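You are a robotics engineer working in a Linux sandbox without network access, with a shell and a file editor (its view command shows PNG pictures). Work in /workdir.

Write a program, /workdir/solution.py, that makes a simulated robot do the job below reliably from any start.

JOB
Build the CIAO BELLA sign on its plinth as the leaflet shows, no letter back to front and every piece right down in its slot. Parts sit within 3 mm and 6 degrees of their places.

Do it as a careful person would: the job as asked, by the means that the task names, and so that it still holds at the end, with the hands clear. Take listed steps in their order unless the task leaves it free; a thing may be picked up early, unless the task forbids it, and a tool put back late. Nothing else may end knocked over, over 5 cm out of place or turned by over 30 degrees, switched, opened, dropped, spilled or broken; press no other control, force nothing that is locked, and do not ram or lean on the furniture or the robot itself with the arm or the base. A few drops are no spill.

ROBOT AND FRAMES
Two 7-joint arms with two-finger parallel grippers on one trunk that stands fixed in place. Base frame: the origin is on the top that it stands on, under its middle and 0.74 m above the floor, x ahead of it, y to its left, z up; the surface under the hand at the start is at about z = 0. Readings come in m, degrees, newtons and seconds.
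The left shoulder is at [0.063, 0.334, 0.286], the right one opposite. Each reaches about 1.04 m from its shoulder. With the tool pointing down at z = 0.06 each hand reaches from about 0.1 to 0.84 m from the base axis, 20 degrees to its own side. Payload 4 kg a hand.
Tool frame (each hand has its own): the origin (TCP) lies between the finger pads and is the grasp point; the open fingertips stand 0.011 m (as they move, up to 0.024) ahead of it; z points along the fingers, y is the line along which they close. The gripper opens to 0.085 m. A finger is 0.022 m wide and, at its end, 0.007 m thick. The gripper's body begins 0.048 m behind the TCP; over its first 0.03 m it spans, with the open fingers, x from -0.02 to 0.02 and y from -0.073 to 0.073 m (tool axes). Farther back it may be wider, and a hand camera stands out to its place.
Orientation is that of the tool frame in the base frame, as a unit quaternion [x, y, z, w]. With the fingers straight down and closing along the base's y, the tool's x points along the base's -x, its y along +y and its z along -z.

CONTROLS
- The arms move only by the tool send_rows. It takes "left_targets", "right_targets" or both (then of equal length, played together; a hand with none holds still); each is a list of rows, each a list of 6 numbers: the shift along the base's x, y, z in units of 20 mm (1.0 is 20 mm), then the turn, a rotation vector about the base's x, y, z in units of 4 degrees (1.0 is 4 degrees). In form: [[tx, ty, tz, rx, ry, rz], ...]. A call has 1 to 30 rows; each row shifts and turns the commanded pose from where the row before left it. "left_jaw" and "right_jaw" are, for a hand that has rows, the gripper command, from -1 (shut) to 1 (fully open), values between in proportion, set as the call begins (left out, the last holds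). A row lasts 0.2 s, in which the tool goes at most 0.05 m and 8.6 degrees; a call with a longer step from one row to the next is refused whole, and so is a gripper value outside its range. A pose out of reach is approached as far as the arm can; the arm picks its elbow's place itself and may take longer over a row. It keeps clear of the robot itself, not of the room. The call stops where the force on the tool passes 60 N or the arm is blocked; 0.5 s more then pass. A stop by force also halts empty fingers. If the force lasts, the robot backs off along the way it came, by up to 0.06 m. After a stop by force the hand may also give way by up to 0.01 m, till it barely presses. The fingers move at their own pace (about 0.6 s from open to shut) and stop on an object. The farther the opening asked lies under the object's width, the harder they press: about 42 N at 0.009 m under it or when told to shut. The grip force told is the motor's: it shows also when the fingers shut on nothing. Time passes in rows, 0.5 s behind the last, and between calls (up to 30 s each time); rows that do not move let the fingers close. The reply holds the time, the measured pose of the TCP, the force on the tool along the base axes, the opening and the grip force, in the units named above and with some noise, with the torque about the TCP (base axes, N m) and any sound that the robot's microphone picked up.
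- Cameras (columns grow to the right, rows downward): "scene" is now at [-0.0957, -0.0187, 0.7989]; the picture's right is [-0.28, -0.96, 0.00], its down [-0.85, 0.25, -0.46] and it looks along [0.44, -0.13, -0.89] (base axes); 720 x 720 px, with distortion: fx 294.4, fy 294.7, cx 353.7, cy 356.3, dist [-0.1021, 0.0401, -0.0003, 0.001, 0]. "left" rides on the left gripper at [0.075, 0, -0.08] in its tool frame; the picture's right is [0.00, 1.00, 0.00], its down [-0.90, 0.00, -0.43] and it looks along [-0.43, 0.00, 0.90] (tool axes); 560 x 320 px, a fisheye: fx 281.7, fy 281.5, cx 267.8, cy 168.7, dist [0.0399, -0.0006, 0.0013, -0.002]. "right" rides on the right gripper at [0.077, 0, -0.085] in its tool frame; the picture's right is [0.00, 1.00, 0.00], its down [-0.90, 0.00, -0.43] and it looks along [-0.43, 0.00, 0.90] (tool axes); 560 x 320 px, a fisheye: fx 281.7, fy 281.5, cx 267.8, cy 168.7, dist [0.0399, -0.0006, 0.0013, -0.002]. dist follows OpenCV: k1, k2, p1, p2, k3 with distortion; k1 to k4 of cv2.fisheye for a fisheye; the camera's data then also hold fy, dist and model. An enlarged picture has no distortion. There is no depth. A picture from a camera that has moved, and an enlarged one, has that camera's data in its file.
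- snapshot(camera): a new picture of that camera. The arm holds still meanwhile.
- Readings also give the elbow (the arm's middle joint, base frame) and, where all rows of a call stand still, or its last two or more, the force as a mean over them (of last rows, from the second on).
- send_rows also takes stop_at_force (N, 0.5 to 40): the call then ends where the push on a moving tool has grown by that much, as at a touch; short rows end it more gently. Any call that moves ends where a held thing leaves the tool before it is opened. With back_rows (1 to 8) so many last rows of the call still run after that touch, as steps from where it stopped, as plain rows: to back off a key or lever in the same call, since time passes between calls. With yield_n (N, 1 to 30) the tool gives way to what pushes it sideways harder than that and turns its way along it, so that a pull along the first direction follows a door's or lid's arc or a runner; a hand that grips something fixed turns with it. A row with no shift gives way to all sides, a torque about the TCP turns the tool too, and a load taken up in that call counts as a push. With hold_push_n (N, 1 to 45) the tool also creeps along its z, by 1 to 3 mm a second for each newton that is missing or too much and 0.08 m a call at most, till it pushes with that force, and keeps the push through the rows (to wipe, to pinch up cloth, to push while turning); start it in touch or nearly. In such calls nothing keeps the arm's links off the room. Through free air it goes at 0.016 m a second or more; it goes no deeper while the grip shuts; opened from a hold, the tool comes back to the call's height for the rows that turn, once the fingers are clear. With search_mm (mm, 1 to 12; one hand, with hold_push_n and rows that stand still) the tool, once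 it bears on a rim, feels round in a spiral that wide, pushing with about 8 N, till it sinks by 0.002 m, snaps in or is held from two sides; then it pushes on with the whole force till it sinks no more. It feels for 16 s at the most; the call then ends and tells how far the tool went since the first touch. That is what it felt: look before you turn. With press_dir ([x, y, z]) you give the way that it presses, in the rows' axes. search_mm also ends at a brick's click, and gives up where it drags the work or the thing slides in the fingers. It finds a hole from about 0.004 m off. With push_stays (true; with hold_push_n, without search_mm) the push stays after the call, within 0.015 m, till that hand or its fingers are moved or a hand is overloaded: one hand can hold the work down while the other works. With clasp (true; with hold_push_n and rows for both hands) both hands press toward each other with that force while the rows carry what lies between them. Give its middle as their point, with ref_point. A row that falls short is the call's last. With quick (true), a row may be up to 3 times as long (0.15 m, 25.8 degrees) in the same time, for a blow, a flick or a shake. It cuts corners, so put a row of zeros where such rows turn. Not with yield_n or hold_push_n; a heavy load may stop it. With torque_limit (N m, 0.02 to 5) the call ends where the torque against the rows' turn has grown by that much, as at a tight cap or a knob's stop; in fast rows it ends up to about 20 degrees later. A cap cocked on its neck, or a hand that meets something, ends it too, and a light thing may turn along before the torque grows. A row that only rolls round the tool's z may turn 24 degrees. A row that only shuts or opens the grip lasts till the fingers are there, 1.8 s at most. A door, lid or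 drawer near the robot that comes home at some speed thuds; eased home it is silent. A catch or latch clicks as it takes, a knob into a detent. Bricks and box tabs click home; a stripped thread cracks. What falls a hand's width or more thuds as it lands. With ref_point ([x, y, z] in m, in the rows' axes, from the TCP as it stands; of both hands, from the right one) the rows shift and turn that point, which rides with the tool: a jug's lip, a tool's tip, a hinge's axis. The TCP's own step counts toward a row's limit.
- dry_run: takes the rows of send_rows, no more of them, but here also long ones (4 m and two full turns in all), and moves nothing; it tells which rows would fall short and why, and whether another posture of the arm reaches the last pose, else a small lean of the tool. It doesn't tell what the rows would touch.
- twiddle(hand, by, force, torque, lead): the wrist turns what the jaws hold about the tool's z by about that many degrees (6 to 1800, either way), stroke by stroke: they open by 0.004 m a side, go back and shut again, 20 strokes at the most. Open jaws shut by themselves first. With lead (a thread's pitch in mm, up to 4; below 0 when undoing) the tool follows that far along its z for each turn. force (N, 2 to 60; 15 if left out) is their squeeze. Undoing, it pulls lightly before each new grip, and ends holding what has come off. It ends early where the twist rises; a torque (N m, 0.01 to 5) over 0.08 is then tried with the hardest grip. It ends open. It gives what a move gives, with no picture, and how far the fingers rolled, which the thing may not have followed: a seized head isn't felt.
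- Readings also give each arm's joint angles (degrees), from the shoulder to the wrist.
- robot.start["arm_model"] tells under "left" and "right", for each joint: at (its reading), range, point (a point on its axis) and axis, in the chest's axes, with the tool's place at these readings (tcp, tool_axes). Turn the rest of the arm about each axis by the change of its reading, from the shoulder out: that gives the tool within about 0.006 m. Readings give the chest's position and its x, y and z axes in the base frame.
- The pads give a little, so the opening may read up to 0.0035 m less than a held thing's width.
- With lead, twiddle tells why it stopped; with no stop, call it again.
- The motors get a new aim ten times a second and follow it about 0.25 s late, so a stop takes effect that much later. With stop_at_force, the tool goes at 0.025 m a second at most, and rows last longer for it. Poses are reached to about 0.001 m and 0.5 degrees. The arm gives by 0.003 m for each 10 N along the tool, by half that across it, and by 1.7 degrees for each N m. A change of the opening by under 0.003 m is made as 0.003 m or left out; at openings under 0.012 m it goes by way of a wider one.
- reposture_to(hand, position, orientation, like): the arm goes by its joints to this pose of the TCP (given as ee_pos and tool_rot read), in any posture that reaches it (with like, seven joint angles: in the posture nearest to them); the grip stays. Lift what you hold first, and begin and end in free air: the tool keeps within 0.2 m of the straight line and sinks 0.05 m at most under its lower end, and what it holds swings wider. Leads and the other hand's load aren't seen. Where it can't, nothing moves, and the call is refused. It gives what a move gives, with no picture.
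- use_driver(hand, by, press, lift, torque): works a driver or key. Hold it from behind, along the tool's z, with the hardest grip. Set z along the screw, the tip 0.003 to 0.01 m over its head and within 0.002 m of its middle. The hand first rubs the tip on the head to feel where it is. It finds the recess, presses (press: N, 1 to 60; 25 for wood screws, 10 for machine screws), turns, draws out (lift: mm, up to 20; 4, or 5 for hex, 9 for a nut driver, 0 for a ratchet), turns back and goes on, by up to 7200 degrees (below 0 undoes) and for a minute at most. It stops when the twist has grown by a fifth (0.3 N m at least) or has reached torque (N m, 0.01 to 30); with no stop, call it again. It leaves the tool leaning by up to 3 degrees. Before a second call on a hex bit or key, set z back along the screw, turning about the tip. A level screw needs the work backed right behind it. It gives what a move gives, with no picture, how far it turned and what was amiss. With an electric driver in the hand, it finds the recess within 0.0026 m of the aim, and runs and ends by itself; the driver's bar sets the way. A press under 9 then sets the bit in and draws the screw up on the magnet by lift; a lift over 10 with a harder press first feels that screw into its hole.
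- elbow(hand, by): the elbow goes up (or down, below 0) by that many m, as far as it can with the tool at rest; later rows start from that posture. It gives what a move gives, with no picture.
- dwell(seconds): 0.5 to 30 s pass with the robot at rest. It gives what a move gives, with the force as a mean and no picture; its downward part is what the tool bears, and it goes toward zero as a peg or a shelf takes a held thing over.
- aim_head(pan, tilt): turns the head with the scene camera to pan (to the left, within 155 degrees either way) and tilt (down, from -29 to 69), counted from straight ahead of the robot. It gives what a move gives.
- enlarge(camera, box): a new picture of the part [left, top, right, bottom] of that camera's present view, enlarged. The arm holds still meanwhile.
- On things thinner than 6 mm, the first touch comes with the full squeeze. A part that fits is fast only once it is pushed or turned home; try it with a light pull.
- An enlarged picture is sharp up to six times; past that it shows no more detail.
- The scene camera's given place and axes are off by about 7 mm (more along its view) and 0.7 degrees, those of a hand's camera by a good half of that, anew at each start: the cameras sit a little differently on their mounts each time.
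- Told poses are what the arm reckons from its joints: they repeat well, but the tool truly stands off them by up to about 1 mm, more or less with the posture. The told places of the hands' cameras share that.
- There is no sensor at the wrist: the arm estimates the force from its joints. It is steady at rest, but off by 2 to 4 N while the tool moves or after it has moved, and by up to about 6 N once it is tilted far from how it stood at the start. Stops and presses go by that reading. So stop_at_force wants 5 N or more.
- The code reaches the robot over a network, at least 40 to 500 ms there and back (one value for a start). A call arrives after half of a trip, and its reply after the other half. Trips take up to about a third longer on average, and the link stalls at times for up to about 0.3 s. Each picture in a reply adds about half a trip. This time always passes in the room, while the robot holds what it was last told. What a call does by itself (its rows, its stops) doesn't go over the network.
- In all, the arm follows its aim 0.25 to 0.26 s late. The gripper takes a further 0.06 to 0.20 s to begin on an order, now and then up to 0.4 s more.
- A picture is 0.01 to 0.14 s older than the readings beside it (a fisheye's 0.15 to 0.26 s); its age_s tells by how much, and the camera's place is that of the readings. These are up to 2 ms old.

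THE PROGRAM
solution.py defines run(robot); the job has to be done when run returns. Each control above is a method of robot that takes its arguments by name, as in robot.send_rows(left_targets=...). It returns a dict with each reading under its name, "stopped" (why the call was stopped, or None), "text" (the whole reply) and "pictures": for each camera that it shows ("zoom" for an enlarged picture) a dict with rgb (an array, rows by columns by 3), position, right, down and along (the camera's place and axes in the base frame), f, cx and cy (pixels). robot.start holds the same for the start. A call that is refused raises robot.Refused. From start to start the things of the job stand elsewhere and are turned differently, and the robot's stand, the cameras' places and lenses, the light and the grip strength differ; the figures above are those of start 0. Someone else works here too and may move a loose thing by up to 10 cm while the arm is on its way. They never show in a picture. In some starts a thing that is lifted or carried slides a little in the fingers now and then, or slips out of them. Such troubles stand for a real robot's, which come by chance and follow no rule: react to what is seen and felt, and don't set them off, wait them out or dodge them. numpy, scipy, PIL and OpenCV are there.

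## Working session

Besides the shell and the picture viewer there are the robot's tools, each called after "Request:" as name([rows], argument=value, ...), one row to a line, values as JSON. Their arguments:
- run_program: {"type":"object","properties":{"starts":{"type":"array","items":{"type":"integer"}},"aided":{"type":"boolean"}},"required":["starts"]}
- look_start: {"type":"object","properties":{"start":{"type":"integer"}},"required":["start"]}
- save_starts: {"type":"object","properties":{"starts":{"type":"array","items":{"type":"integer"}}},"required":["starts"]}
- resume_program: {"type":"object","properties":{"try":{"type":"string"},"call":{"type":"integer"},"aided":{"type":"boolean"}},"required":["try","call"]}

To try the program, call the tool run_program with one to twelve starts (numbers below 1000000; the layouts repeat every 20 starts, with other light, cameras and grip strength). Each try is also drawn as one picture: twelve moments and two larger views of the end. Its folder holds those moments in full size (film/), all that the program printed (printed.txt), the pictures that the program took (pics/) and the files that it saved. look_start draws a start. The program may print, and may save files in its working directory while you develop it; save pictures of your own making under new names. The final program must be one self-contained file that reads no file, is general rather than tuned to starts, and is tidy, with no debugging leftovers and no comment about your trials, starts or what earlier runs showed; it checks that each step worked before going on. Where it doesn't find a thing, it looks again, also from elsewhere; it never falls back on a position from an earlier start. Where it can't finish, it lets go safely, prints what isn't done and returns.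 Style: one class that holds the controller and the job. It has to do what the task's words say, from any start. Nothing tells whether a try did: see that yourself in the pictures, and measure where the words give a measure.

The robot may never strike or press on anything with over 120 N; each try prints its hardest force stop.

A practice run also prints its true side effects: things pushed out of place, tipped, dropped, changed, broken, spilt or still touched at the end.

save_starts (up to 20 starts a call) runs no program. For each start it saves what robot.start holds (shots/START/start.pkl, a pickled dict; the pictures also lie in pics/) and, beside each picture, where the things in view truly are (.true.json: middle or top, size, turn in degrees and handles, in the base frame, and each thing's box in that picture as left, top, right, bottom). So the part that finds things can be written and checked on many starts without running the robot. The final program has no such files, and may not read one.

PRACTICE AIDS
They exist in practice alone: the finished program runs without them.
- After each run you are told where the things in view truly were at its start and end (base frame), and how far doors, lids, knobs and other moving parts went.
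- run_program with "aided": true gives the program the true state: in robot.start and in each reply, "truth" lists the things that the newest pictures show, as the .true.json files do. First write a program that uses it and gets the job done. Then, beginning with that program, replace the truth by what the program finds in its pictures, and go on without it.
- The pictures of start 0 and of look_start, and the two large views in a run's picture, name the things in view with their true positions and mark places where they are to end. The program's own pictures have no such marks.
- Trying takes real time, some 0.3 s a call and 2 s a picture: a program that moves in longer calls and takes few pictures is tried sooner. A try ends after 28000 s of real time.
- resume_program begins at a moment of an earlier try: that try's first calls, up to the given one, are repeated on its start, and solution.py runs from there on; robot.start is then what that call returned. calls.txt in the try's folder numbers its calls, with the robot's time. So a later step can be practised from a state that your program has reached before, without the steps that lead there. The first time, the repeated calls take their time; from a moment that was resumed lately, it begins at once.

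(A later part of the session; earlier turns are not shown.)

```bash
cd /workdir; cat src/a_geom.py src/b_motion.py
```

```text
"""Builds the CIAO BELLA sign: each piece is found by its shape and set in its slot.

Poses are 4 x 4 matrices in metres. The frame of a piece, and that of the plinth, has x along
the reading direction, y to the back and z up; a piece's origin is the underside of its foot.
"""
from collections import Counter
from contextlib import suppress
from functools import partial
from itertools import islice, pairwise, product, takewhile
from types import SimpleNamespace

import cv2
import numpy as np
from numpy.linalg import inv, norm
from scipy.linalg import block_diag
from scipy.ndimage import gaussian_filter1d
from scipy.spatial.transform import Rotation

MM = 1e-3
HANDS = ("left", "right")
IDENTITY = np.eye(4)
NO_POINTS = np.empty((0, 3))

# The leaflet's steps in their order, as (piece, (step of the plinth, slot from the left)).
LEAFLET_ORDER = (
    ("pink B", ("low", 0)), ("pink E", ("low", 1)),
    ("pink L", ("low", 2)), ("pink L", ("low", 3)), ("pink A", ("low", 4)),
    ("blue C", ("high", 1)), ("blue I", ("high", 2)),
    ("blue A", ("high", 3)), ("blue O", ("high", 4)),
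    ("yellow lemon", ("high", 0)), ("yellow lemon", ("high", 5)),
)
KINDS = Counter(kind for kind, _ in LEAFLET_ORDER)
PATIENCE = 14  # how many tries a slot gets; one that goes wrong counts double

# Sizes of the kit.
PLINTH_HALF = (0.185, 0.057)
RISER_Y = 0.001
STEPS = {"low": (5, -0.033, 0.026), "high": (6, 0.029, 0.092)}  # slots, their y, their z
SLOT_PITCH = 0.058
SLOT_HALF = (0.0122, 0.0062)
TAB = 0.016
THICKNESS = 0.016
FOOT = (0.05, 0.018, 0.006)
HOLDER_HALF, HOLDER_TOP = (0.105, 0.06), 0.022
LEAFLET_HALF, LEAFLET_LENGTH, LEAFLET_LEAN = 0.21, 0.297, 27

# Vision.
HEAD_TILT, HEAD_PANS = 65, (0, 15, -15)
COLOURS = {  # ranges of hue, each with the least saturation
    "pink": [(-32, 11, 0.3)], "blue": [(195, 250, 0.33)],
    "yellow": [(36, 62, 0.78), (60, 150, 0.36)], "wood": [(17, 42, 0.36)]}
PIECE_COLOURS = ("pink", "blue", "yellow")
CLEAR_DOUBT, SURE_DOUBT, LOST_DOUBT = 0.17, 0.35, 0.65  # how much pictures speak against a piece
FAIR_AGREEMENT = 0.62  # the share of the plinth's edges that a picture has to bear out
DARK = (12, 24)  # the brightness from which a colour begins to show, and shows fully
DIM = (24, 44)  # the same for the lack of a colour, which a deep shadow may only feign
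RELIEF_CELL = 0.00025
ATTITUDES = {  # first guesses for each shape, their error (mm, degrees), and a doubt on top
    "upright": (3, ((10, 10, 3), (0.3, 0.3, 15)), 0.0),
    "fallen": (4, ((10, 10, 1.5), (1, 1, 15)), 0.01),
    "leaning": (8, (15, 15), 0.06)}

# The hand and the arm.
PINCH = 0.012  # from the TCP to the part of the pads that holds a piece
PAD_HALF = 0.011
APPROACH = 0.06  # how far over its grasp a hand stops to look
ARRIVAL, HOVER = 0.096, 0.046  # the same for a piece over its place
SPARE, TIGHT_SPARE = 0.013, 0.006  # how much wider than a piece the fingers open
FULL_OPENING = 0.085
TOOL_LEAN = 60  # how far from straight down the fingers may point to take or leave a piece
TOUCHES = (  # the tilt and roll of the fingertips on a piece, and how far aside they are
    (0, 0, 0), (0, 0, 0.003), (0, 0, 0.007), (25, 0, 0), (25, 0, 0.007), (50, 0, 0), (45, 90, 0))
DETOUR_COST = 5.0  # the least that a plan by way of the table costs
LINK_RADIUS = 0.048
JOINT_LOW = np.array([-150, -60, -1, 14, -150, 12, -160])
JOINT_HIGH = np.array([150, 100, 1, 143, 150, 113, 160])


def require(condition, trouble):
    if not condition:
        raise RuntimeError(trouble)


# Poses.

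def shift(x=0.0, y=0.0, z=0.0):
    pose = np.eye(4)
    pose[:3, 3] = x, y, z
    return pose


def turn(axis, degrees):
    i, j = {"x": (1, 2), "y": (2, 0), "z": (0, 1)}[axis]
    cos, sin = np.cos(np.radians(degrees)), np.sin(np.radians(degrees))
    pose = np.eye(4)
    pose[i, i], pose[i, j], pose[j, i], pose[j, j] = cos, -sin, sin, cos
    return pose


def frame(origin, rotation):
    pose = shift(*origin)
    pose[:3, :3] = rotation
    return pose


def from_twist(twist):
    return frame(twist[:3], Rotation.from_rotvec(twist[3:]).as_matrix())


def to_twist(pose):
    return np.r_[pose[:3, 3], Rotation.from_matrix(pose[:3, :3]).as_rotvec()]


def apart(a, b):
    """The distance (m) and the angle (degrees) between two poses."""
    twist = to_twist(inv(a) @ b)
    return norm(twist[:3]), np.degrees(norm(twist[3:]))


def blend(a, b, share):
    return a @ from_twist(share * to_twist(inv(a) @ b))


def line(start, end, stride=0.04):
    """Poses on the straight way to an end, each no more than a row from the last."""
    distance, angle = apart(start, end)
    count = int(max(distance / stride, angle / 8)) + 1
    return [blend(start, end, share) for share in np.arange(1, count + 1) / count]


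def way_out(pose, height, distance, shoulder):
    """Poses from one up to a height, and on by a distance toward where an arm moves freely."""
    path = [pose]
    if pose[2, 3] < height:
        path += line(pose, shift(z=height - pose[2, 3]) @ pose)
    point = path[-1][:3, 3]
    toward = np.clip(point - shoulder, (0.3, -0.35, 0), (0.45, 0.35, 1)) + shoulder - point
    if distance and norm(toward) > 0.02:
        path += line(path[-1], shift(*min(distance, norm(toward)) * unit(toward)) @ path[-1])
    return path


def to_rows(path):
    """The rows of send_rows that lead from the first pose of a path through the others."""
    turns = Rotation.from_matrix([b[:3, :3] @ a[:3, :3].T for a, b in pairwise(path)])
    return np.hstack([np.diff([pose[:3, 3] for pose in path], axis=0) / 0.02,
                      turns.as_rotvec(degrees=True) / 4]).tolist()


def moved(pose, points):
    return np.asarray(points) @ pose[:3, :3].T + pose[:3, 3]


def unit(vectors):
    return vectors / np.maximum(norm(vectors, axis=-1, keepdims=True), 1e-12)


def dot(a, b):
    return np.sum(a * b, axis=-1)


def ramp(values, zero, one):
    return np.clip((values - zero) / (one - zero), 0, 1)


def lean(pose):
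    """How far the z of a pose is from upright, in degrees."""
    return np.degrees(np.arccos(np.clip(pose[2, 2], -1, 1)))


def heading(pose):
    return np.degrees(np.arctan2(pose[1, 0], pose[0, 0]))


def squared(pose, height=0.0):
    """A pose set exactly upright at a height."""
    return shift(*pose[:2, 3], height) @ turn("z", heading(pose))


def backed(tool, distance):
    """A tool pose drawn up as steeply as it can be without shifting the fingers sideways."""
    return shift(*distance * unit((0, 0, 1) - tool[2, 1] * tool[:3, 1])) @ tool


def ball(centre, radius):
    return centre + radius * unit(np.array(list(product((-1, 0, 1), repeat=3))))


def spread_out(points, gap):
    """The points that keep a gap from all those before them."""
    taken = []
    for point in points:
        if all(norm(point - other) > gap for other in taken):
            taken.append(point)
            yield point


def subset(table, keep):
    return SimpleNamespace(**{name: rows[keep] for name, rows in vars(table).items()})


# Solids are boxes with rounded edges: (pose, half sizes, radius).

def box(pose, low, high):
    low, high = np.array(low), np.array(high)
    return pose @ shift(*(low + high) / 2), (high - low) / 2, 0.0


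def rod(a, b, radius):
    a, b = np.array(a, float), np.array(b, float)
    rotation = Rotation.align_vectors([b - a], [[0, 0, 1]])[0].as_matrix()
    return frame((a + b) / 2, rotation), np.array([0, 0, norm(b - a) / 2]), radius


def placed(pose, solids):
    return [(pose @ own, half, radius) for own, half, radius in solids]


def stacked(solids):
    poses, halves, radii = (np.array(part) for part in zip(*solids))
    return SimpleNamespace(into=inv(poses), half=halves, radius=radii)


def within(stack, points):
    """The points in the frame of each solid of a stack, as solids by axes by points."""
    return stack.into[:, :3, :3] @ points.T + stack.into[:, :3, 3:]


def distances(stack, points):
    """How far each point is from each solid, below zero inside."""
    beyond = np.abs(within(stack, points)) - stack.half[..., None]
    outside = np.sqrt(np.sum(np.maximum(beyond, 0) ** 2, axis=1))
    return outside + np.minimum(beyond.max(axis=1), 0) - stack.radius[:, None]


def least_gap(stack, points):
    """The least distance of points from solids, told up to 0.03 m."""
    middle = points.mean(axis=0)
    near = distances(stack, middle[None])[:, 0] < norm(points - middle, axis=1).max() + 0.03
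    return distances(subset(stack, near), points).min(initial=0.03)


def hidden(solids, points, eye):
    """Which points have a solid between themselves and the eye."""
    stack = stacked(solids)
    start = within(stack, points)
    ray = within(stack, eye[None]) - start + 1e-12
    half = (stack.half + stack.radius[:, None])[..., None]
    a, b = (-half - start) / ray, (half - start) / ray
    enter, leave = np.minimum(a, b).max(axis=1), np.maximum(a, b).min(axis=1)
    return ((enter < leave) & (leave > 0) & (enter < 1)).any(axis=0)


def skin(solids, spacing):
    """Points on the faces of boxes."""
    points = []
    for pose, half, _ in solids:
        axes = [np.linspace(-1, 1, int(np.ceil(2 * h / spacing)) + 1) for h in half]
        grid = np.array(list(product(*axes)))
        points.append(moved(pose, grid[np.abs(grid).max(axis=1) == 1] * half))
    return np.vstack(points)


# The gripper and its grasps.

def fingertip(opening):
    """How far the fingertips stand ahead of the TCP."""
    return np.sqrt(0.057 ** 2 - (opening / 2 - 0.005) ** 2) - 0.032


def finger_solids(opening):
    """Both fingers with their linkage, in the tool frame."""
    pad, tip = opening / 2, fingertip(opening)
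    hinge, knuckle = (pad + 0.0075, tip - 0.044), (pad + 0.0255, tip - 0.051)
    links = ((hinge, (0.0127, -0.076), 0.02), (hinge, knuckle, 0.0135),
             (knuckle, (0.06, -0.061 - 0.3 * opening), 0.0135))
    finger = [box(IDENTITY, (-PAD_HALF, pad, tip - 0.0375), (PAD_HALF, pad + 0.007, tip)),
              box(IDENTITY, (-0.008, pad + 0.007, tip - 0.042), (0.008, pad + 0.0125, tip - 0.006))]
    for (y0, z0), (y1, z1), width in links:
        along = shift(0, y0, z0) @ turn("x", np.degrees(np.arctan2(z1 - z0, y1 - y0)))
        length = np.hypot(y1 - y0, z1 - z0)
        finger.append(box(along, (-width, -0.005, -0.006), (width, length + 0.005, 0.006)))
    return finger + placed(turn("z", 180), finger)


def hand_solids(opening):
    """The gripper in the tool frame; its last five solids are the wrist and the cameras."""
    return finger_solids(opening) + [
        box(IDENTITY, (-0.015, -0.02, -0.065), (0.015, 0.02, -0.047)),
        box(IDENTITY, (-0.015, -0.04, -0.1), (0.015, 0.04, -0.065)),
        box(IDENTITY, (-0.036, -0.036, -0.17), (0.036, 0.036, -0.095)),
        box(IDENTITY, (-0.053, -0.016, -0.12), (-0.03, 0.016, -0.08)),
        box(IDENTITY, (0.036, -0.045, -0.167), (0.077, 0.045, -0.127)),
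        box(IDENTITY, (0.036, -0.008, -0.122), (0.07, 0.008, -0.1)),
        box(shift(0.081, 0, -0.098) @ turn("y", -25), (-0.014, -0.016, -0.013),
            (0.014, 0.016, 0.011)),
    ]


def both_ways(pose, width, cost):
    """The two grasps at a tool pose in a piece's frame, with the camera on either side."""
    return [SimpleNamespace(pose=pose @ turn("z", flip), width=width, cost=cost)
            for flip in (0, 180)]


def face_grasps(pinch):
    """Grasps of the two faces of a piece from above: those that suit a slot."""
    for tilt in (0, 12, -12, 22, -22, 32, -32, 42, -42, 52, -52):
        pose = shift(*pinch) @ turn("y", tilt) @ turn("x", 180) @ shift(z=-PINCH)
        yield from both_ways(pose, THICKNESS, abs(tilt) / (30 if tilt > 0 else 20))


def foot_grasps():
    """Grasps of a foot by its ends or its faces, with which a fallen piece can be righted."""
    length, thickness, height = FOOT
    for side, tilt in product((-1, 1), (35, 45, 55)):
        corner = shift(0, -side * 0.004, height) @ turn("x", 180 - side * tilt)
        pose = corner @ shift(0, -side * PAD_HALF, -fingertip(length)) @ turn("z", 90)
        yield from both_ways(pose, length, 2 + abs(tilt - 45) / 30)
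    for end, tilt in product((-1, 1), (40, 55, 90, 135, 180)):
        pose = shift(end * 0.013, 0, 0.007) @ turn("y", end * tilt) @ turn("x", 180)
        yield from both_ways(pose @ shift(z=-PINCH), thickness, 2.5)


def rim_pinches(rim):
    """Where the rim of a piece has two opposite spots for the pads: a pose between them with its
    x along the line of closing, the width, a cost, and the rim in the frame of that pose."""
    for angle in range(0, 180, 15):
        along, _, aside = moved(turn("y", -angle), rim).T
        for offset in np.arange(aside.min() - 0.007, aside.max() + 0.008, 0.005):
            pad, lane = (np.abs(aside - offset) < PAD_HALF + margin for margin in (0, 0.0025))
            low, high = along[pad].min(), along[pad].max()
            a, b = (aside[pad & (np.abs(along - end) < 0.4 * MM)] for end in (low, high))
            overlap = min(a.max(), b.max()) - max(a.min(), b.min())
            if (overlap > -0.08 * (high - low) and np.ptp(along[lane]) < high - low + 0.003 < 0.07
                    and max(np.abs(a - offset).min(), np.abs(b - offset).min()) < 0.008):
                pose = turn("y", angle) @ shift((low + high) / 2, 0, offset)
                yield pose, high - low, 3 * ramp(overlap, 0.004, -0.002), moved(inv(pose), rim)


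def rim_grasps(rim):
    """Grasps of a piece by its rim: from over a face, or from over an end that is no wider."""
    for (middle, width, cost, points), side in product(rim_pinches(rim), (-1, 1)):
        tips = turn("z", 90) @ shift(z=-fingertip(width))
        yield from both_ways(middle @ turn("x", side * 90) @ shift(z=0.004) @ tips, width, 2 + cost)
        along, _, height = points[side * points[:, 2] > -PAD_HALF].T
        depth = np.max(side * height) + PAD_HALF
        if 0.009 < depth < 0.04 and np.ptp(along) < width + 0.4 * MM:
            for tilt in (0, 20, -20):
                pose = middle @ turn("x", 90 + side * 90) @ shift(y=0.35 * MM * tilt)
                yield from both_ways(pose @ turn("x", tilt) @ shift(z=PAD_HALF) @ tips, width,
                                     5 + cost + ramp(depth, 0.02, 0.009) + abs(tilt) / 40)


def touches(piece):
    """Grasps of no width: the tips of the shut fingers on the top of a piece."""
    hull = moved(piece.pose, piece.model.hull)
    top = hull[hull[:, 2] > hull[:, 2].max() - 0.002].mean(axis=0)
    for side, (tilt, roll, aside) in product(range(0, 360, 30), TOUCHES):
        tips = shift(*top) @ turn("z", side) @ shift(aside) @ turn("y", tilt) @ turn("z", roll)
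        tool = tips @ turn("x", 180) @ shift(z=-fingertip(0))
        yield from both_ways(inv(piece.pose) @ tool, 0, tilt / 25 + aside)


# The shapes of the kit.

def arc(x, z, rx, rz, start, end):
    angles = np.radians(np.linspace(start, end, int(abs(end - start) / 15) + 2))
    return list(zip(x + rx * np.cos(angles), z + rz * np.sin(angles)))


def mirrored(outline):
    return [(-x, z) for x, z in reversed(outline)]
< truncated lines 374-705 >
...t=4)
    if inv(to_camera)[2, 3] < 0:
        tab = np.rint(16 * to_pixels(view, moved(to_camera, model.tab))).astype(np.int32)
        cv2.fillConvexPoly(image, cv2.convexHull(tab), 0, shift=4)
    return image


def grown(mask, pixels):
    return cv2.dilate(mask, cv2.getStructuringElement(cv2.MORPH_ELLIPSE, (2 * pixels + 1,) * 2))


class SignBuilder:
    """The controller of the two arms and the job that they do."""

    def __init__(self, robot):
        self.robot = robot
        self.troubles = (RuntimeError, ValueError, cv2.error, robot.Refused)  # that end a step
        self.state = dict(robot.start)
        self.lens = dict(robot.start["pictures"])
        self.aim = {hand: self.tool(hand) for hand in HANDS}
        self.arms = {hand: self.arm_geometry(hand) for hand in HANDS}
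        self.camera_mount = {hand: inv(self.tool(hand)) @ told_pose(self.lens[hand])
                             for hand in HANDS}
        self.camera_error = {hand: estimate(IDENTITY, error((4, 4, 9), 0.45)) for hand in HANDS}
        self.camera_error["scene"] = estimate(IDENTITY, error((7, 7, 14), 0.7))
        self.models = {shape: piece_model(*drawing) for shape, drawing in drawings().items()}
        self.skins = {}
        self.chance = np.random.default_rng(0)
        self.pan = None  # where the head was last turned to
        self.wide = None  # the latest picture of the whole table
        self.table = self.plinth = self.leaflet = None
        self.holders, self.pieces = [], []
        self.held = None  # the piece in a hand, with that hand, its grasp and its true grip
        self.lost_at = NO_POINTS  # where a piece was last missed

    # The arms.

    def tool(self, hand):
        rotation = Rotation.from_quat(self.state[f"{hand}_tool_rot"]).as_matrix()
        return frame(self.state[f"{hand}_ee_pos"], rotation)

    def joints(self, hand):
        return np.array(self.state[f"{hand}_joint angles"])

    def opening(self, hand):
        return self.state[f"{hand}_gripper_width"]

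    def arm_geometry(self, hand):
        model = self.state["arm_model"][hand]
        points = np.array(model["point"])
        shoulder = np.add(self.state["chest position"], (*points[0, :2], points[1, 2]))
        return SimpleNamespace(shoulder=shoulder, side=-np.sign(model["axis"][0][2]),
                               upper=norm(points[3] - points[1]), fore=norm(points[5] - points[3]),
                               wrist=norm(model["tcp"] - points[5]))

    def forward(self, hand, joints):
        """The tool's pose at these joint angles, and the shoulder, elbow and wrist."""
        arm = self.arms[hand]
        q = joints * (-arm.side, 1, arm.side, 1, arm.side, 1, arm.side)
        elbow = shift(*arm.shoulder) @ turn("z", q[0]) @ turn("y", q[1]) @ shift(z=arm.upper)
        wrist = elbow @ turn("z", q[2]) @ turn("y", q[3]) @ shift(z=arm.fore)
        tool = wrist @ turn("z", q[4]) @ turn("y", q[5]) @ turn("z", q[6] + 180)
        return tool @ shift(z=arm.wrist), np.array([arm.shoulder, elbow[:3, 3], wrist[:3, 3]])

    def posture(self, hand, pose, near=None):
        """The joint angles for a pose with the elbow straight up. With `near` they are unwrapped
        toward those angles; without, None stands for a pose that is not well within reach."""
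        arm = self.arms[hand]
        reach = pose[:3, 3] - arm.wrist * pose[:3, 2] - arm.shoulder
        cos = (reach @ reach - arm.upper ** 2 - arm.fore ** 2) / (2 * arm.upper * arm.fore)
        bend = np.arccos(np.clip(cos, -1, 1))
        pitch = (np.arctan2(norm(reach[:2]), reach[2])
                 - np.arctan2(arm.fore * np.sin(bend), arm.upper + arm.fore * np.cos(bend)))
        swing, pitch, bend = np.degrees([np.arctan2(reach[1], reach[0]), pitch, bend])
        rest = turn("y", -pitch - bend) @ turn("z", -swing) @ pose @ turn("z", 180)
        twist, roll = np.degrees(np.arctan2((rest[1, 2], rest[2, 1]), (rest[0, 2], -rest[2, 0])))
        joints = np.array([-arm.side * swing, pitch, 0, bend,
                           arm.side * twist, lean(rest), arm.side * roll])
        if near is not None:
            joints[6] += 360 * round((near[4] + near[6] - joints[4] - joints[6]) / 360)
            return joints
        return joints if np.all((JOINT_LOW <= joints) & (joints <= JOINT_HIGH)) else None

    def resting(self, hand):
        """The posture in which an arm waits: high and turned out of the other's way."""
        return np.array([-65, 0, 0, 98, 0, 82, np.clip(self.joints(hand)[6], -100, 100)])

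    # What is in the way.

    def arm_solids(self, hand, joints):
        tool, points = self.forward(hand, joints)
        links = [rod(a, b, LINK_RADIUS) for a, b in pairwise([*points, moved(tool, (0, 0, -0.19))])]
        swing = shift(*points[0]) @ turn("z", -self.arms[hand].side * joints[0])
        return links + [box(swing, (-0.046, -0.075, -0.09), (0.046, 0.075, 0.05))]

    def trunk_solids(self):
        bases = [rod(arm.shoulder * (1, 1, 0), arm.shoulder, LINK_RADIUS)
                 for arm in self.arms.values()]
        return bases + [rod((0, 0, 0), (0, 0, 0.09), 0.048),
                        rod((-0.01, 0, 0.1), (-0.1, 0, 0.66), 0.022),
                        box(IDENTITY, (-0.06, -0.03, 0.05), (0.075, 0.03, 0.14))]

    def thing_solids(self, pieces=()):
        """The plinth, the leaflet and the given pieces."""
        solids = [solid for piece in pieces for solid in placed(piece.pose, piece.model.solids)]
        if self.plinth:
            solids += placed(self.plinth.pose, self.plinth.model.solids)
        if self.leaflet is not None:
            sheet = self.leaflet @ turn("x", -LEAFLET_LEAN)
            solids.append(box(sheet, (-LEAFLET_HALF - 0.005, -0.005, 0),
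                              (LEAFLET_HALF + 0.005, 0.008, LEAFLET_LENGTH + 0.005)))
        return solids

    def holder_solids(self):
        return [box(pose, (*np.negative(HOLDER_HALF), 0), (*HOLDER_HALF, HOLDER_TOP))
                for pose in self.holders]

    def others(self, piece):
        return [other for other in self.pieces if other is not piece]

    def obstacles(self, hand, piece=None, other_resting=True):
        """All that a hand has to keep clear of, but for a piece that it works on. Till the table
        has been seen, that is whatever is lower than the leaflet."""
        room = [box(IDENTITY, (-2, -2, -1), (2, 2, 0 if self.table else LEAFLET_LENGTH))]
        if self.table:
            room += [box(IDENTITY, (self.table.far, -2, 0), (2, 2, 2)),
                     box(IDENTITY, (-2, -2, 0), (2, self.table.right - 0.1, 0.28))]
        other = HANDS[hand == "left"]
        joints = self.resting(other) if other_resting else self.joints(other)
        robot = self.trunk_solids() + self.arm_solids(other, joints) + [
            box(self.forward(other, joints)[0], (-0.053, -0.074, -0.17), (0.097, 0.074, 0.025))]
        return stacked(room + self.holder_solids() + self.thing_solids(self.others(piece))
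                       + [(pose, half, radius + 0.008) for pose, half, radius in robot])

    def clearance(self, hand, pose, opening, obstacles, load=NO_POINTS):
        """The least gap that the hand, its arm and a load (points in the tool frame) leave."""
        key = round(opening, 3)
        if key not in self.skins:
            self.skins[key] = skin(hand_solids(key), 0.011)
        points = moved(pose, np.vstack([self.skins[key], load]))
        shoulder, elbow, wrist = self.forward(hand, self.posture(hand, pose, np.zeros(7)))[1]
        links = np.vstack([np.linspace(moved(pose, (0, 0, -0.19)), wrist, 4),
                           np.linspace(wrist, elbow, 8)])
        upper_arm = unit(elbow - shoulder)
        along = np.maximum((points - shoulder) @ upper_arm, 0)
        own = norm(points - shoulder - along[:, None] * upper_arm, axis=1)
        return min(least_gap(obstacles, points), own.min() - LINK_RADIUS - 0.012,
                   distances(obstacles, links).min() - LINK_RADIUS)

    # Finding a way.

    def sweep(self, hand, start, end, straight):
        """Poses between two postures, eased at both ends: the tool turns as the joints would
        turn it, and goes either straight or as the joints would take it."""
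        shares = np.linspace(0, 1, 41)
        first, last = (self.forward(hand, joints)[0][:3, 3] for joints in (start, end))

        def at(share):
            pose = self.forward(hand, start + share * (end - start))[0]
            return frame(first + share * (last - first), pose[:3, :3]) if straight else pose

        steps = [apart(a, b) for a, b in pairwise(map(at, shares))]
        rows = np.r_[0, np.cumsum([max(d / 0.042, a / 7.8, 1e-6) for d, a in steps])]
        pace = np.r_[0.5, np.ones(int(rows[-1])), 0.5]
        return list(map(at, np.interp(np.cumsum(pace) / pace.sum() * rows[-1], rows, shares)))

    def paths(self, hand, start, joints, goal):
        """Ways that an arm can take from a pose and its joint angles to a posture: the direct
        one, then ever higher ones, then such as first make for the open."""
        end, shoulder = self.forward(hand, goal)[0], self.arms[hand].shoulder
        for inward, height in product((0, 0.1, 0.25), (0, 0.18, 0.21, 0.24, 0.27, 0.31, 0.35, 0.4)):
            rise, fall = (way_out(pose, height, inward, shoulder) for pose in (start, end))
            first, last = self.posture(hand, rise[-1], joints), self.posture(hand, fall[-1], goal)
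            if (not 0 < height < min(start[2, 3], end[2, 3]) and first[3] > 5
                    and all(self.posture(hand, pose) is not None for pose in fall[1:])):
                across = self.sweep(hand, first, last, True)
                if all(8 < q[3] < 142 and q[5] > 10 and abs(q[0]) < 150
                       for q in (self.posture(hand, pose, goal) for pose in across)):
                    yield rise[1:] + across + fall[:-1][::-1]
                yield rise[1:] + self.sweep(hand, first, last, False) + fall[:-1][::-1]

    def route(self, hand, start, joints, goal, *body):
        """The lowest way that keeps a good gap, or failing that a narrow one, or None. The gap
        may shrink further toward tight ends. The body is what `clearance` takes."""
        ends = [(self.clearance(hand, pose, *body), pose[:3, 3])
                for pose in (start, self.forward(hand, goal)[0])]

        def is_clear(pose, margin):
            wanted = [gap - 0.002 + 0.1 * norm(pose[:3, 3] - end) for gap, end in ends]
            return self.clearance(hand, pose, *body) >= min(margin, *wanted)

        for margin in (0.018, 0.006):
            for path in self.paths(hand, start, joints, goal):
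                if all(is_clear(blend(a, b, 0.5), margin) and is_clear(b, margin)
                       for a, b in pairwise([start] + path)):
                    return path
        return None

    # Moving.

    def in_reach(self, hand, path):
        """Asks the robot whether it can follow a path from where the hand is."""
        kept = np.linspace(0, len(path) - 1, min(len(path), 30)).round().astype(int)
        rows = to_rows([self.aim[hand]] + [path[i] for i in kept])
        return "fall short" not in self.robot.dry_run(**{f"{hand}_targets": rows})["text"]

    def note(self, hand, reply):
        """Takes in the readings after a move, and notices when a held piece has gone."""
        self.state.update(reply)
        self.aim[hand] = self.tool(hand)
        piece = self.held
        if piece and piece.hand == hand:
            piece.pose = self.tool(hand) @ piece.grip
            if ("left the tool" in (reply["stopped"] or "")
                    or self.opening(hand) < piece.grasp.width / 3):
                self.held = None
                self.lose(piece, "slipped out of the fingers")

    def follow(self, hand, path, opening=None, **options):
        """Takes the tool through poses. Returns why it stopped, or None."""
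        if opening is not None:
            options[f"{hand}_jaw"] = 2 * min(opening / FULL_OPENING, 1) - 1
        for first in range(0, len(path), 30):
            part = path[first:first + 30]
            options[f"{hand}_targets"] = to_rows([self.aim[hand]] + part)
            reply = self.robot.send_rows(**options)
            self.note(hand, reply)
            if reply["stopped"]:
                return reply["stopped"]
            if "hold_push_n" not in options and apart(part[-1], self.tool(hand))[0] < 0.004:
                self.aim[hand] = blend(part[-1], self.tool(hand), 0.3)
        return None

    def slide(self, hand, pose, stride=0.03, **options):
        return self.follow(hand, line(self.aim[hand], pose, stride), **options)

    def stay(self, hand, opening=None, **options):
        """Lets the fingers move, or the tool press, while it goes nowhere."""
        self.follow(hand, [self.aim[hand]] * 3, opening, **options)

    def reposture(self, hand, goal):
        pose = self.forward(hand, goal)[0]
        try:
            reply = self.robot.reposture_to(
                hand=hand, position=pose[:3, 3].tolist(), like=goal.tolist(),
                orientation=Rotation.from_matrix(pose[:3, :3]).as_quat().tolist())
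        except self.robot.Refused:
            return False
        self.note(hand, reply)
        return not reply["stopped"]

    def travel(self, hand, goal, opening=None):
        """Takes an arm clear of everything to a posture. Returns whether it got there."""
        piece = self.held
        load = moved(piece.grip, piece.model.skin) if piece and piece.hand == hand else NO_POINTS
        path = self.route(hand, self.aim[hand], self.joints(hand), goal,
                          opening or self.opening(hand),
                          self.obstacles(hand, piece, other_resting=False), load)
        if path is None:
            return False
        if not self.in_reach(hand, path):
            upright = self.posture(hand, self.aim[hand])
            if upright is None or not (self.reposture(hand, upright) and self.in_reach(hand, path)):
                return False
        if self.follow(hand, path, opening):
            return False
        twisted = abs(self.joints(hand)[2]) > 30 or abs(self.joints(hand)[6]) > 168
        if twisted and not self.reposture(hand, goal):
            sag = self.forward(hand, goal)[1][1, 2] - self.state[f"{hand}_elbow"][2]
            if sag > 0.05:
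                self.note(hand, self.robot.elbow(hand=hand, by=sag))
        return apart(self.tool(hand), path[-1])[0] < 0.005

    def rest(self, hand):
        """Takes an arm to where it waits. Returns whether it is there."""
        goal = self.resting(hand)
        there = apart(self.tool(hand), self.forward(hand, goal)[0])[0] < 0.03
        return there or self.travel(hand, goal)

    def send(self, hand, goal, opening=None):
        """Takes one arm to a posture after the other has made room."""
        return self.rest(HANDS[hand == "left"]) and self.travel(hand, goal, opening)
```

```bash
cd /workdir; sed -n 372,713p src/a_geom.py
```

```text
def mirrored(outline):
    return [(-x, z) for x, z in reversed(outline)]


def drawings():
    """The faces of the pieces in mm over the foot: their parts as (half thickness, outline,
    holes), whether they read the same from behind, and where the fingers take them."""
    half_a = [(9, 11.4), (11.8, 0), (23.3, 0), (7.7, 58)]
    half_i = [(13, 0), (13, 11), (5.5, 11), (5.5, 47), (13, 47), (13, 58)]
    half_lemon = ([(7, 0)] + arc(0, 18, 21, 17, -70.5, -13) + [(24.3, 16.1), (26, 18), (24.3, 19.9)]
                  + arc(0, 18, 21, 17, 13, 84))
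    leaf = [(9.8, 33), (14.5, 37.3), (17.8, 43.2), (18.8, 50.6), (11.6, 48.9), (5.8, 45),
            (2, 39.8), (0.7, 34.9)]
    bowls = arc(2.5, 18, 18, 18, -90, 48) + arc(1.2, 41.5, 16.5, 16.5, -33, 90)
    return {
        "A": ([(8, half_a + mirrored(half_a), [(-5.6, 23), (0, 45), (5.6, 23)])], True, (0, 38)),
        "B": ([(8, [(-19.5, 58), (-19.5, 0)] + bowls,
                [(-8.5, 11), (-8.5, 25)] + arc(2.5, 18, 7, 7, 90, -90),
                [(-8.5, 36), (-8.5, 47)] + arc(1.2, 41.5, 5.5, 5.5, 90, -90))], False, (-5, 39)),
        "C": ([(8, arc(3, 29, 23.5, 29, 50, 310) + arc(3, 29, 12.5, 18, 305, 55))],
              False, (-8, 40)),
        "E": ([(8, [(-18, 0), (18, 0), (18, 11), (-7, 11), (-7, 24), (13, 24), (13, 35), (-7, 35),
                    (-7, 47), (18, 47), (18, 58), (-18, 58)])], False, (-7, 39)),
        "I": ([(8, half_i + mirrored(half_i))], True, (0, 39)),
        "L": ([(8, [(-18, 0), (18, 0), (18, 11), (-7, 11), (-7, 58), (-18, 58)])],
              False, (-12.5, 39)),
        "O": ([(8, arc(0, 29, 22.5, 29, 0, 360)[1:], arc(0, 29, 11.5, 18, 360, 0)[1:])],
              True, (0, 42)),
        "lemon": ([(8, half_lemon + mirrored(half_lemon)), (6, leaf), (6, mirrored(leaf))],
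                  True, (0, 22)),
    }


def edge_points(a, b, spacing):
    count = max(1, round(norm(b - a) / spacing))
    return a + (b - a) * ((np.arange(count) + 0.5) / count)[:, None]


def edge_table(edges):
    """Joins edges into arrays with a row for each point. An edge is (points, its direction, the
    normals of its two faces, the direction away from the body)."""
    names = ("point", "along", "first", "second", "away")
    table = SimpleNamespace(**{
        name: np.vstack([np.broadcast_to(edge[i], edge[0].shape) for edge in edges])
        for i, name in enumerate(names)})
    table.crease = dot(table.first, table.second) < 0.8
    return table


def prism_edges(half, loop, spacing=3 * MM):
    """The edges that a loop in x and z makes when it is drawn out along y."""
    across = np.array([0.0, 1.0, 0.0])
    corners = np.insert(loop, 1, 0, axis=1)
    along = unit(np.roll(corners, -1, axis=0) - corners)
    outward = np.cross(across, along)
    for i, (a, b) in enumerate(zip(corners, np.roll(corners, -1, axis=0))):
        for side in (across, -across):
            points = edge_points(a, b, spacing) + side * half
            yield points, along[i], outward[i], side, outward[i] + side
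        if outward[i - 1] @ along[i] < 0:
            ridge = edge_points(a - across * half, a + across * half, spacing)
            yield ridge, across, outward[i - 1], outward[i], outward[i - 1] + outward[i]


def inside(relief, points):
    """Which points lie in a piece, given the map of its half thickness over x and z."""
    cells = np.rint((points[..., ::2] + 0.04) / RELIEF_CELL).astype(int).clip(0, len(relief) - 1)
    return np.abs(points[..., 1]) < relief[cells[..., 1], cells[..., 0]]


def stable_stances(outlines):
    """The turns in which a piece stays on a level surface: on a face or on a side of its hull."""
    outlines = [loop.astype(np.float32) for loop in outlines]
    area, *moments = (sum(cv2.moments(loop)[name] for loop in outlines)
                      for name in ("m00", "m10", "m01"))
    middle, corners = np.divide(moments, area), cv2.convexHull(np.vstack(outlines))[:, 0]
    stances = [turn("x", 90), turn("x", -90)]
    for a, b in zip(corners, np.roll(corners, -1, axis=0)):
        length, along = norm(b - a), unit(b - a)
        if length > 0.01 and -0.003 < (middle - a) @ along < length + 0.003:
            stances.append(turn("y", np.degrees(np.arctan2(along[1], along[0]))))
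    return stances


def piece_model(parts, symmetric, pinch):
    """All that vision and planning need to know of one shape."""
    foot = (8.85, [(-24.85, -5.9), (24.85, -5.9), (24.85, 0), (-24.85, 0)])
    prisms = [(half * MM, [np.array(loop) * MM + (0, FOOT[2]) for loop in loops])
              for half, *loops in parts + [foot]]
    tab = np.array([(-0.012, 0), (-0.012, -TAB), (0.012, -TAB), (0.012, 0)])
    relief = np.zeros((480, 480))
    for half, loops in prisms + [(0.006, [tab])]:
        cells = [np.rint((loop + 0.04) / RELIEF_CELL).astype(np.int32) for loop in loops]
        relief = np.maximum(relief, cv2.fillPoly(np.zeros_like(relief), cells, half - 0.3 * MM))
    edges = edge_table([edge for half, loops in prisms for loop in loops
                        for edge in prism_edges(half, loop)])
    covered = inside(relief, edges.point + 0.6 * MM * edges.first - 0.5 * MM * edges.second)
    outlines = [loops[0] for _, loops in prisms] + [tab]
    rim = np.insert(np.vstack([edge_points(a, b, 0.5 * MM) for loop in outlines
                               for a, b in zip(loop, np.roll(loop, -1, axis=0))]), 1, 0, axis=1)
    body = rim[rim[:, 2] > FOOT[2] + MM]
    solids = [box(IDENTITY, (body[:, 0].min(), -THICKNESS / 2, FOOT[2]),
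                  (body[:, 0].max(), THICKNESS / 2, body[:, 2].max())),
              box(IDENTITY, np.multiply(FOOT, (-0.5, -0.5, 0)), np.multiply(FOOT, (0.5, 0.5, 1))),
              box(IDENTITY, (-0.012, -0.006, -TAB), (0.012, 0.006, 0))]
    faces = list(face_grasps(np.array([pinch[0] * MM, 0, pinch[1] * MM + FOOT[2]])))
    return SimpleNamespace(
        prisms=prisms, edges=subset(edges, ~covered), relief=cv2.erode(relief, np.ones((5, 5))),
        solids=solids, skin=skin(solids, 0.01), tab=skin(solids[2:], 1), symmetric=symmetric,
        hull=np.vstack([edges.point, skin(solids[1:], 1)]),
        middle=np.array([0, 0, body[:, 2].max() / 2]), face_grasps=faces,
        grasps=[*faces, *foot_grasps(), *rim_grasps(rim)], stances=stable_stances(outlines))


def rested(model, pose, height=0.0):
    """A pose of a piece, shifted up or down till its lowest point is at a height."""
    return shift(z=height - moved(pose, model.hull)[:, 2].min()) @ pose


def middle_of(piece):
    return moved(piece.pose, piece.model.middle)


def is_level(piece):
    """Whether a piece is turned as it would stand or lie on a level surface."""
    return any(piece.pose[2, :3] @ stance[2, :3] > np.cos(np.radians(3))
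               for stance in piece.model.stances)


def on_ground(model, pose, expected_error):
    """An estimate of a loose piece, with its error about its middle along the room's axes."""
    return estimate(pose, expected_error, frame(model.middle, pose[:3, :3].T))


def turned(model, a, b):
    """The angle between two poses of a piece, which may look the same from behind."""
    return min(apart(a, b @ turn("z", flip))[1] for flip in (0, 180)[:1 + model.symmetric])


def slid_guesses(tool, grip):
    """Estimates of a held piece: where it was in the fingers, and where it may have slid to."""
    downward = -backed(tool, 1)[:3, 3] + tool[:3, 3]
    for slide, angle in ((0, 0), (7, 0), (14, 0), (7, 9), (7, -9), (14, 9), (14, -9), (21, 0),
                         (-7, 0), (7, 20), (7, -20)):
        pinch = tool @ shift(z=PINCH)
        pose = shift(*slide * MM * downward) @ pinch @ turn("y", angle) @ inv(pinch) @ tool @ grip
        yield estimate(pose, error((4, 0.4, 4), (0.5, 5, 0.5)), inv(grip))


def raised_guesses(seat):
    """Estimates of a piece in a slot: right down, and ever higher."""
    yield estimate(seat, error(0.1, 0.2))
    for height in (0.004, 0.01, TAB):
        yield estimate(seat @ shift(z=height), error((0.5, 0.5, 3), (1, 2, 1)))


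def facing_cost(piece, before, after):
    """The cost of turning an upright letter round so that it shows its other face."""
    is_letter = piece.model.symmetric and piece.colour != "yellow"
    upright = max(lean(before), lean(after)) < 30
    return 8 * (is_letter and upright and before[:3, 0] @ after[:3, 0] < 0.1)


def gap_needed(width, spare):
    """The gap that the fingers have to leave round them. In a tight place they may cut into the
    solids a little, which are larger than the things."""
    return -0.0025 if spare < SPARE else 0.002 if width else 0.0005


def hold_with(hand, grasp, pose, cost, spare=SPARE):
    return SimpleNamespace(hand=hand, grasp=grasp, pose=pose, cost=cost, spare=spare)


def plan_for(piece, hold, pose, slot, cost):
    """A plan to take a piece with a hold to a pose: in a slot, or with none on the table."""
    cost += apart(piece.pose, pose)[0]
    return SimpleNamespace(piece=piece, hand=hold.hand, grasp=hold.grasp, spare=hold.spare,
                           pose=pose, slot=slot, cost=cost)


def slot_pose(step, index):
    count, y, z = STEPS[step]
    return shift((index - (count - 1) / 2) * SLOT_PITCH, y, z)


def plinth_edges():
    """The rims of the plinth's slots, and those of its edges that stand out against the table."""
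    (length, depth), low, high = PLINTH_HALF, STEPS["low"][2], STEPS["high"][2]
    profile = np.array([(-depth, 0), (depth, 0), (depth, high), (RISER_Y, high), (RISER_Y, low),
                        (-depth, low)])
    edges = [[moved(turn("z", 90), part) for part in edge]
             for edge in prism_edges(length, profile, 8 * MM)]
    up, corners = np.array([0.0, 0.0, 1.0]), [(-1, -1, 0), (1, -1, 0), (1, 1, 0), (-1, 1, 0)]
    for _, slot in LEAFLET_ORDER:
        rim = moved(slot_pose(*slot), np.multiply(corners + corners[:1], (*SLOT_HALF, 0)))
        for a, b in pairwise(rim):
            inward = np.cross(up, unit(b - a))
            edges.append((edge_points(a, b, 3 * MM), unit(b - a), inward, up, inward))
    table = edge_table(edges)
    table.crease = np.all(np.abs(table.point[:, :2]) < np.subtract(PLINTH_HALF, MM), axis=1)
    riser = table.crease & (np.abs(table.point[:, 1] - RISER_Y) < MM)
    return subset(table, ~riser & (table.point[:, 2] > MM))


def plinth_model():
    """The plinth's solids, its edges, and pairs of points of which the first looks whiter."""
    (length, depth), solids, pairs = PLINTH_HALF, [], []
    for step, front, back in (("low", -depth, RISER_Y), ("high", RISER_Y, depth)):
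        count, y, z = STEPS[step]
        solids.append(box(IDENTITY, (-length, front, 0), (length, back, z)))
        pairs += [moved(slot_pose(step, index), [(side * 0.018, 0, 0), (side * 0.007, 0, 0)])
                  for index in range(count) for side in (-1, 1)]
        pairs += [((side * (length - 0.005), y + dy, z), (side * (length + 0.01), y + dy, z))
                  for side in (-1, 1) for dy in (-0.012, 0.012)]
    for x in np.linspace(-0.174, 0.174, 7):
        pairs += [((x, depth - 0.005, STEPS["high"][2]), (x, depth + 0.006, STEPS["high"][2])),
                  ((x, 0.005 - depth, STEPS["low"][2]), (x, -depth - 0.012, 0))]
    return SimpleNamespace(edges=plinth_edges(), solids=solids, pairs=np.array(pairs), relief=None)


def holder_pairs():
    """Pairs of points just within and just without the border of a holder's top."""
    length, depth = HOLDER_HALF
    pairs = []
    for side in (-1, 1):
        pairs += [[(x, side * (depth + offset), HOLDER_TOP) for offset in (-0.005, 0.006)]
                  for x in np.linspace(-0.095, 0.095, 9)]
        pairs += [[(side * (length + offset), y, HOLDER_TOP) for offset in (-0.005, 0.006)]
                  for y in np.linspace(-0.05, 0.05, 6)]
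    return np.array(pairs)


def leaflet_pairs():
    """Pairs of points just within and just without the border of the leaning leaflet."""
    pairs = [((side * (LEAFLET_HALF - 0.005), 0, z), (side * (LEAFLET_HALF + 0.007), 0, z))
             for side in (-1, 1) for z in np.linspace(0.02, LEAFLET_LENGTH - 0.02, 8)]
    for x in np.linspace(-0.19, 0.19, 8):
        pairs += [((x, 0, 0.006), (x, 0, -0.008)),
                  ((x, 0, LEAFLET_LENGTH - 0.006), (x, 0, LEAFLET_LENGTH + 0.008))]
    return moved(turn("x", -LEAFLET_LEAN), pairs)


# Estimates and pictures.

def error(millimetres, degrees):
    """The expected error of a pose along and about its three axes."""
    return np.r_[np.ones(3) * millimetres * MM, np.radians(np.ones(3) * degrees)]


def estimate(pose, expected_error, pivot=IDENTITY):
    """A pose that pictures may correct, by about an error in a pivot frame that rides on it."""
    lever = np.eye(6)
    lever[:3, 3:] = np.cross(pivot[:3, 3], np.eye(3))
    weight = block_diag(pivot[:3, :3].T, pivot[:3, :3].T) @ lever / expected_error[:, None]
    return SimpleNamespace(pose=pose, prior=pose, weight=weight)


def expect(thing, guess):
    vars(thing).update(vars(guess))


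def told_pose(picture):
    axes = np.column_stack([picture["right"], picture["down"], picture["along"]])
    return frame(picture["position"], Rotation.from_matrix(axes).as_matrix())


def to_pixels(view, points):
    """Where an undistorted picture shows points that are given in the camera's frame."""
    return points[..., :2] / np.maximum(points[..., 2:], 1e-3) * view.f + view.centre


def to_rays(view, pixels):
    return np.insert((pixels - view.centre) / view.f, 2, 1, axis=-1)


def sampled(image, pixels, outside=0.0):
    return cv2.remap(image, pixels.astype(np.float32), None, cv2.INTER_LINEAR,
                     borderValue=(outside,) * 3)


def colour_share(rgb, colour, gloss=1.0):
    """How surely each pixel has one of the colours of the job, from 0 to 1. With a gloss, that
    many times paler will do."""
    hue, saturation, value = cv2.split(cv2.cvtColor(rgb, cv2.COLOR_RGB2HSV))
    saturation *= gloss
    share = 0
    for low, high, palest in COLOURS[colour]:
        off = np.abs((hue - (low + high) / 2 + 180) % 360 - 180) - (high - low) / 2
        share = np.maximum(share, ramp(off, 4, -4) * ramp(saturation, palest - 0.05, palest + 0.05))
    return (share * ramp(value, *DARK)).astype(np.float32)


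def edge_offsets(profiles, margin, colour, outline):
    """Where in each run of pixels a thing of a colour has its edge, counted from the middle, and
    whether it shows one. The runs lead outward and have a margin at both ends."""
    slope = gaussian_filter1d(profiles, 1.5, axis=1, order=1)[:, margin:-margin]
    inner, outer = profiles[:, :-2 * margin], profiles[:, 2 * margin:]
    if colour == "white":
        fitting = ramp(inner.min(axis=2) / (inner.max(axis=2) + 1), 0.5, 0.62)
        sharpness, contrast = -slope[..., 2], (inner - outer)[..., 2] / (inner[..., 2] + 20)
    else:
        share = colour_share(profiles, colour)
        own, beyond = share[:, :-2 * margin], share[:, 2 * margin:]
        fitting = own * np.where(outline[:, None], 1 - 0.75 * beyond, beyond)
        sharpness = norm(slope, axis=2)
        contrast = norm(inner - outer, axis=2) / (norm(inner, axis=2) + 30)
    rows, last = np.arange(len(profiles)), slope.shape[1] - 1
    nearness = 1 - 0.5 * np.linspace(-1, 1, last + 1) ** 2
    best = np.argmax(np.maximum(sharpness, 0) * fitting * nearness, axis=1)
    for _ in range(3):
        nearby = np.clip(best[:, None] + (-1, 0, 1), 0, last)
        best = nearby[rows, np.argmax(sharpness[rows[:, None], nearby], axis=1)]
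    before, peak, after = (sharpness[rows, np.clip(best + i, 0, last)] for i in (-1, 0, 1))
    exact = best + 0.5 * (after - before) / np.maximum(2 * peak - before - after, 1e-6)
    found = ((fitting * contrast)[rows, best] > 0.035) & (best > 0) & (best < last)
    return exact.clip(0, last) - last / 2, found


def raised(points, eye, height):
    """Points drawn toward the eye till they are not under a height."""
    share = np.clip((height - points[..., 2:]) / (eye[2] - points[..., 2:]), 0, 1)
    return points + share * (eye - points)


def silhouette(model, to_camera, view, size):
    """The pixels that the coloured part of a piece covers."""
    image = np.zeros((size, size), np.uint8)
    for half, loops in model.prisms:
        faces = [[np.rint(16 * to_pixels(view, moved(to_camera, np.insert(loop, 1, y, axis=1))))
                  .astype(np.int32) for loop in loops] for y in (-half, half)]
        cv2.fillPoly(image, faces[0], 1, shift=4)
        for front, back in zip(*faces):
            for wall in np.stack([front, np.roll(front, 1, 0), np.roll(back, 1, 0), back], axis=1):
                cv2.fillConvexPoly(image, wall, 1, shift=4)
    if inv(to_camera)[2, 3] < 0:
        tab = np.rint(16 * to_pixels(view, moved(to_camera, model.tab))).astype(np.int32)
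        cv2.fillConvexPoly(image, cv2.convexHull(tab), 0, shift=4)
    return image


def grown(mask, pixels):
    return cv2.dilate(mask, cv2.getStructuringElement(cv2.MORPH_ELLIPSE, (2 * pixels + 1,) * 2))
```

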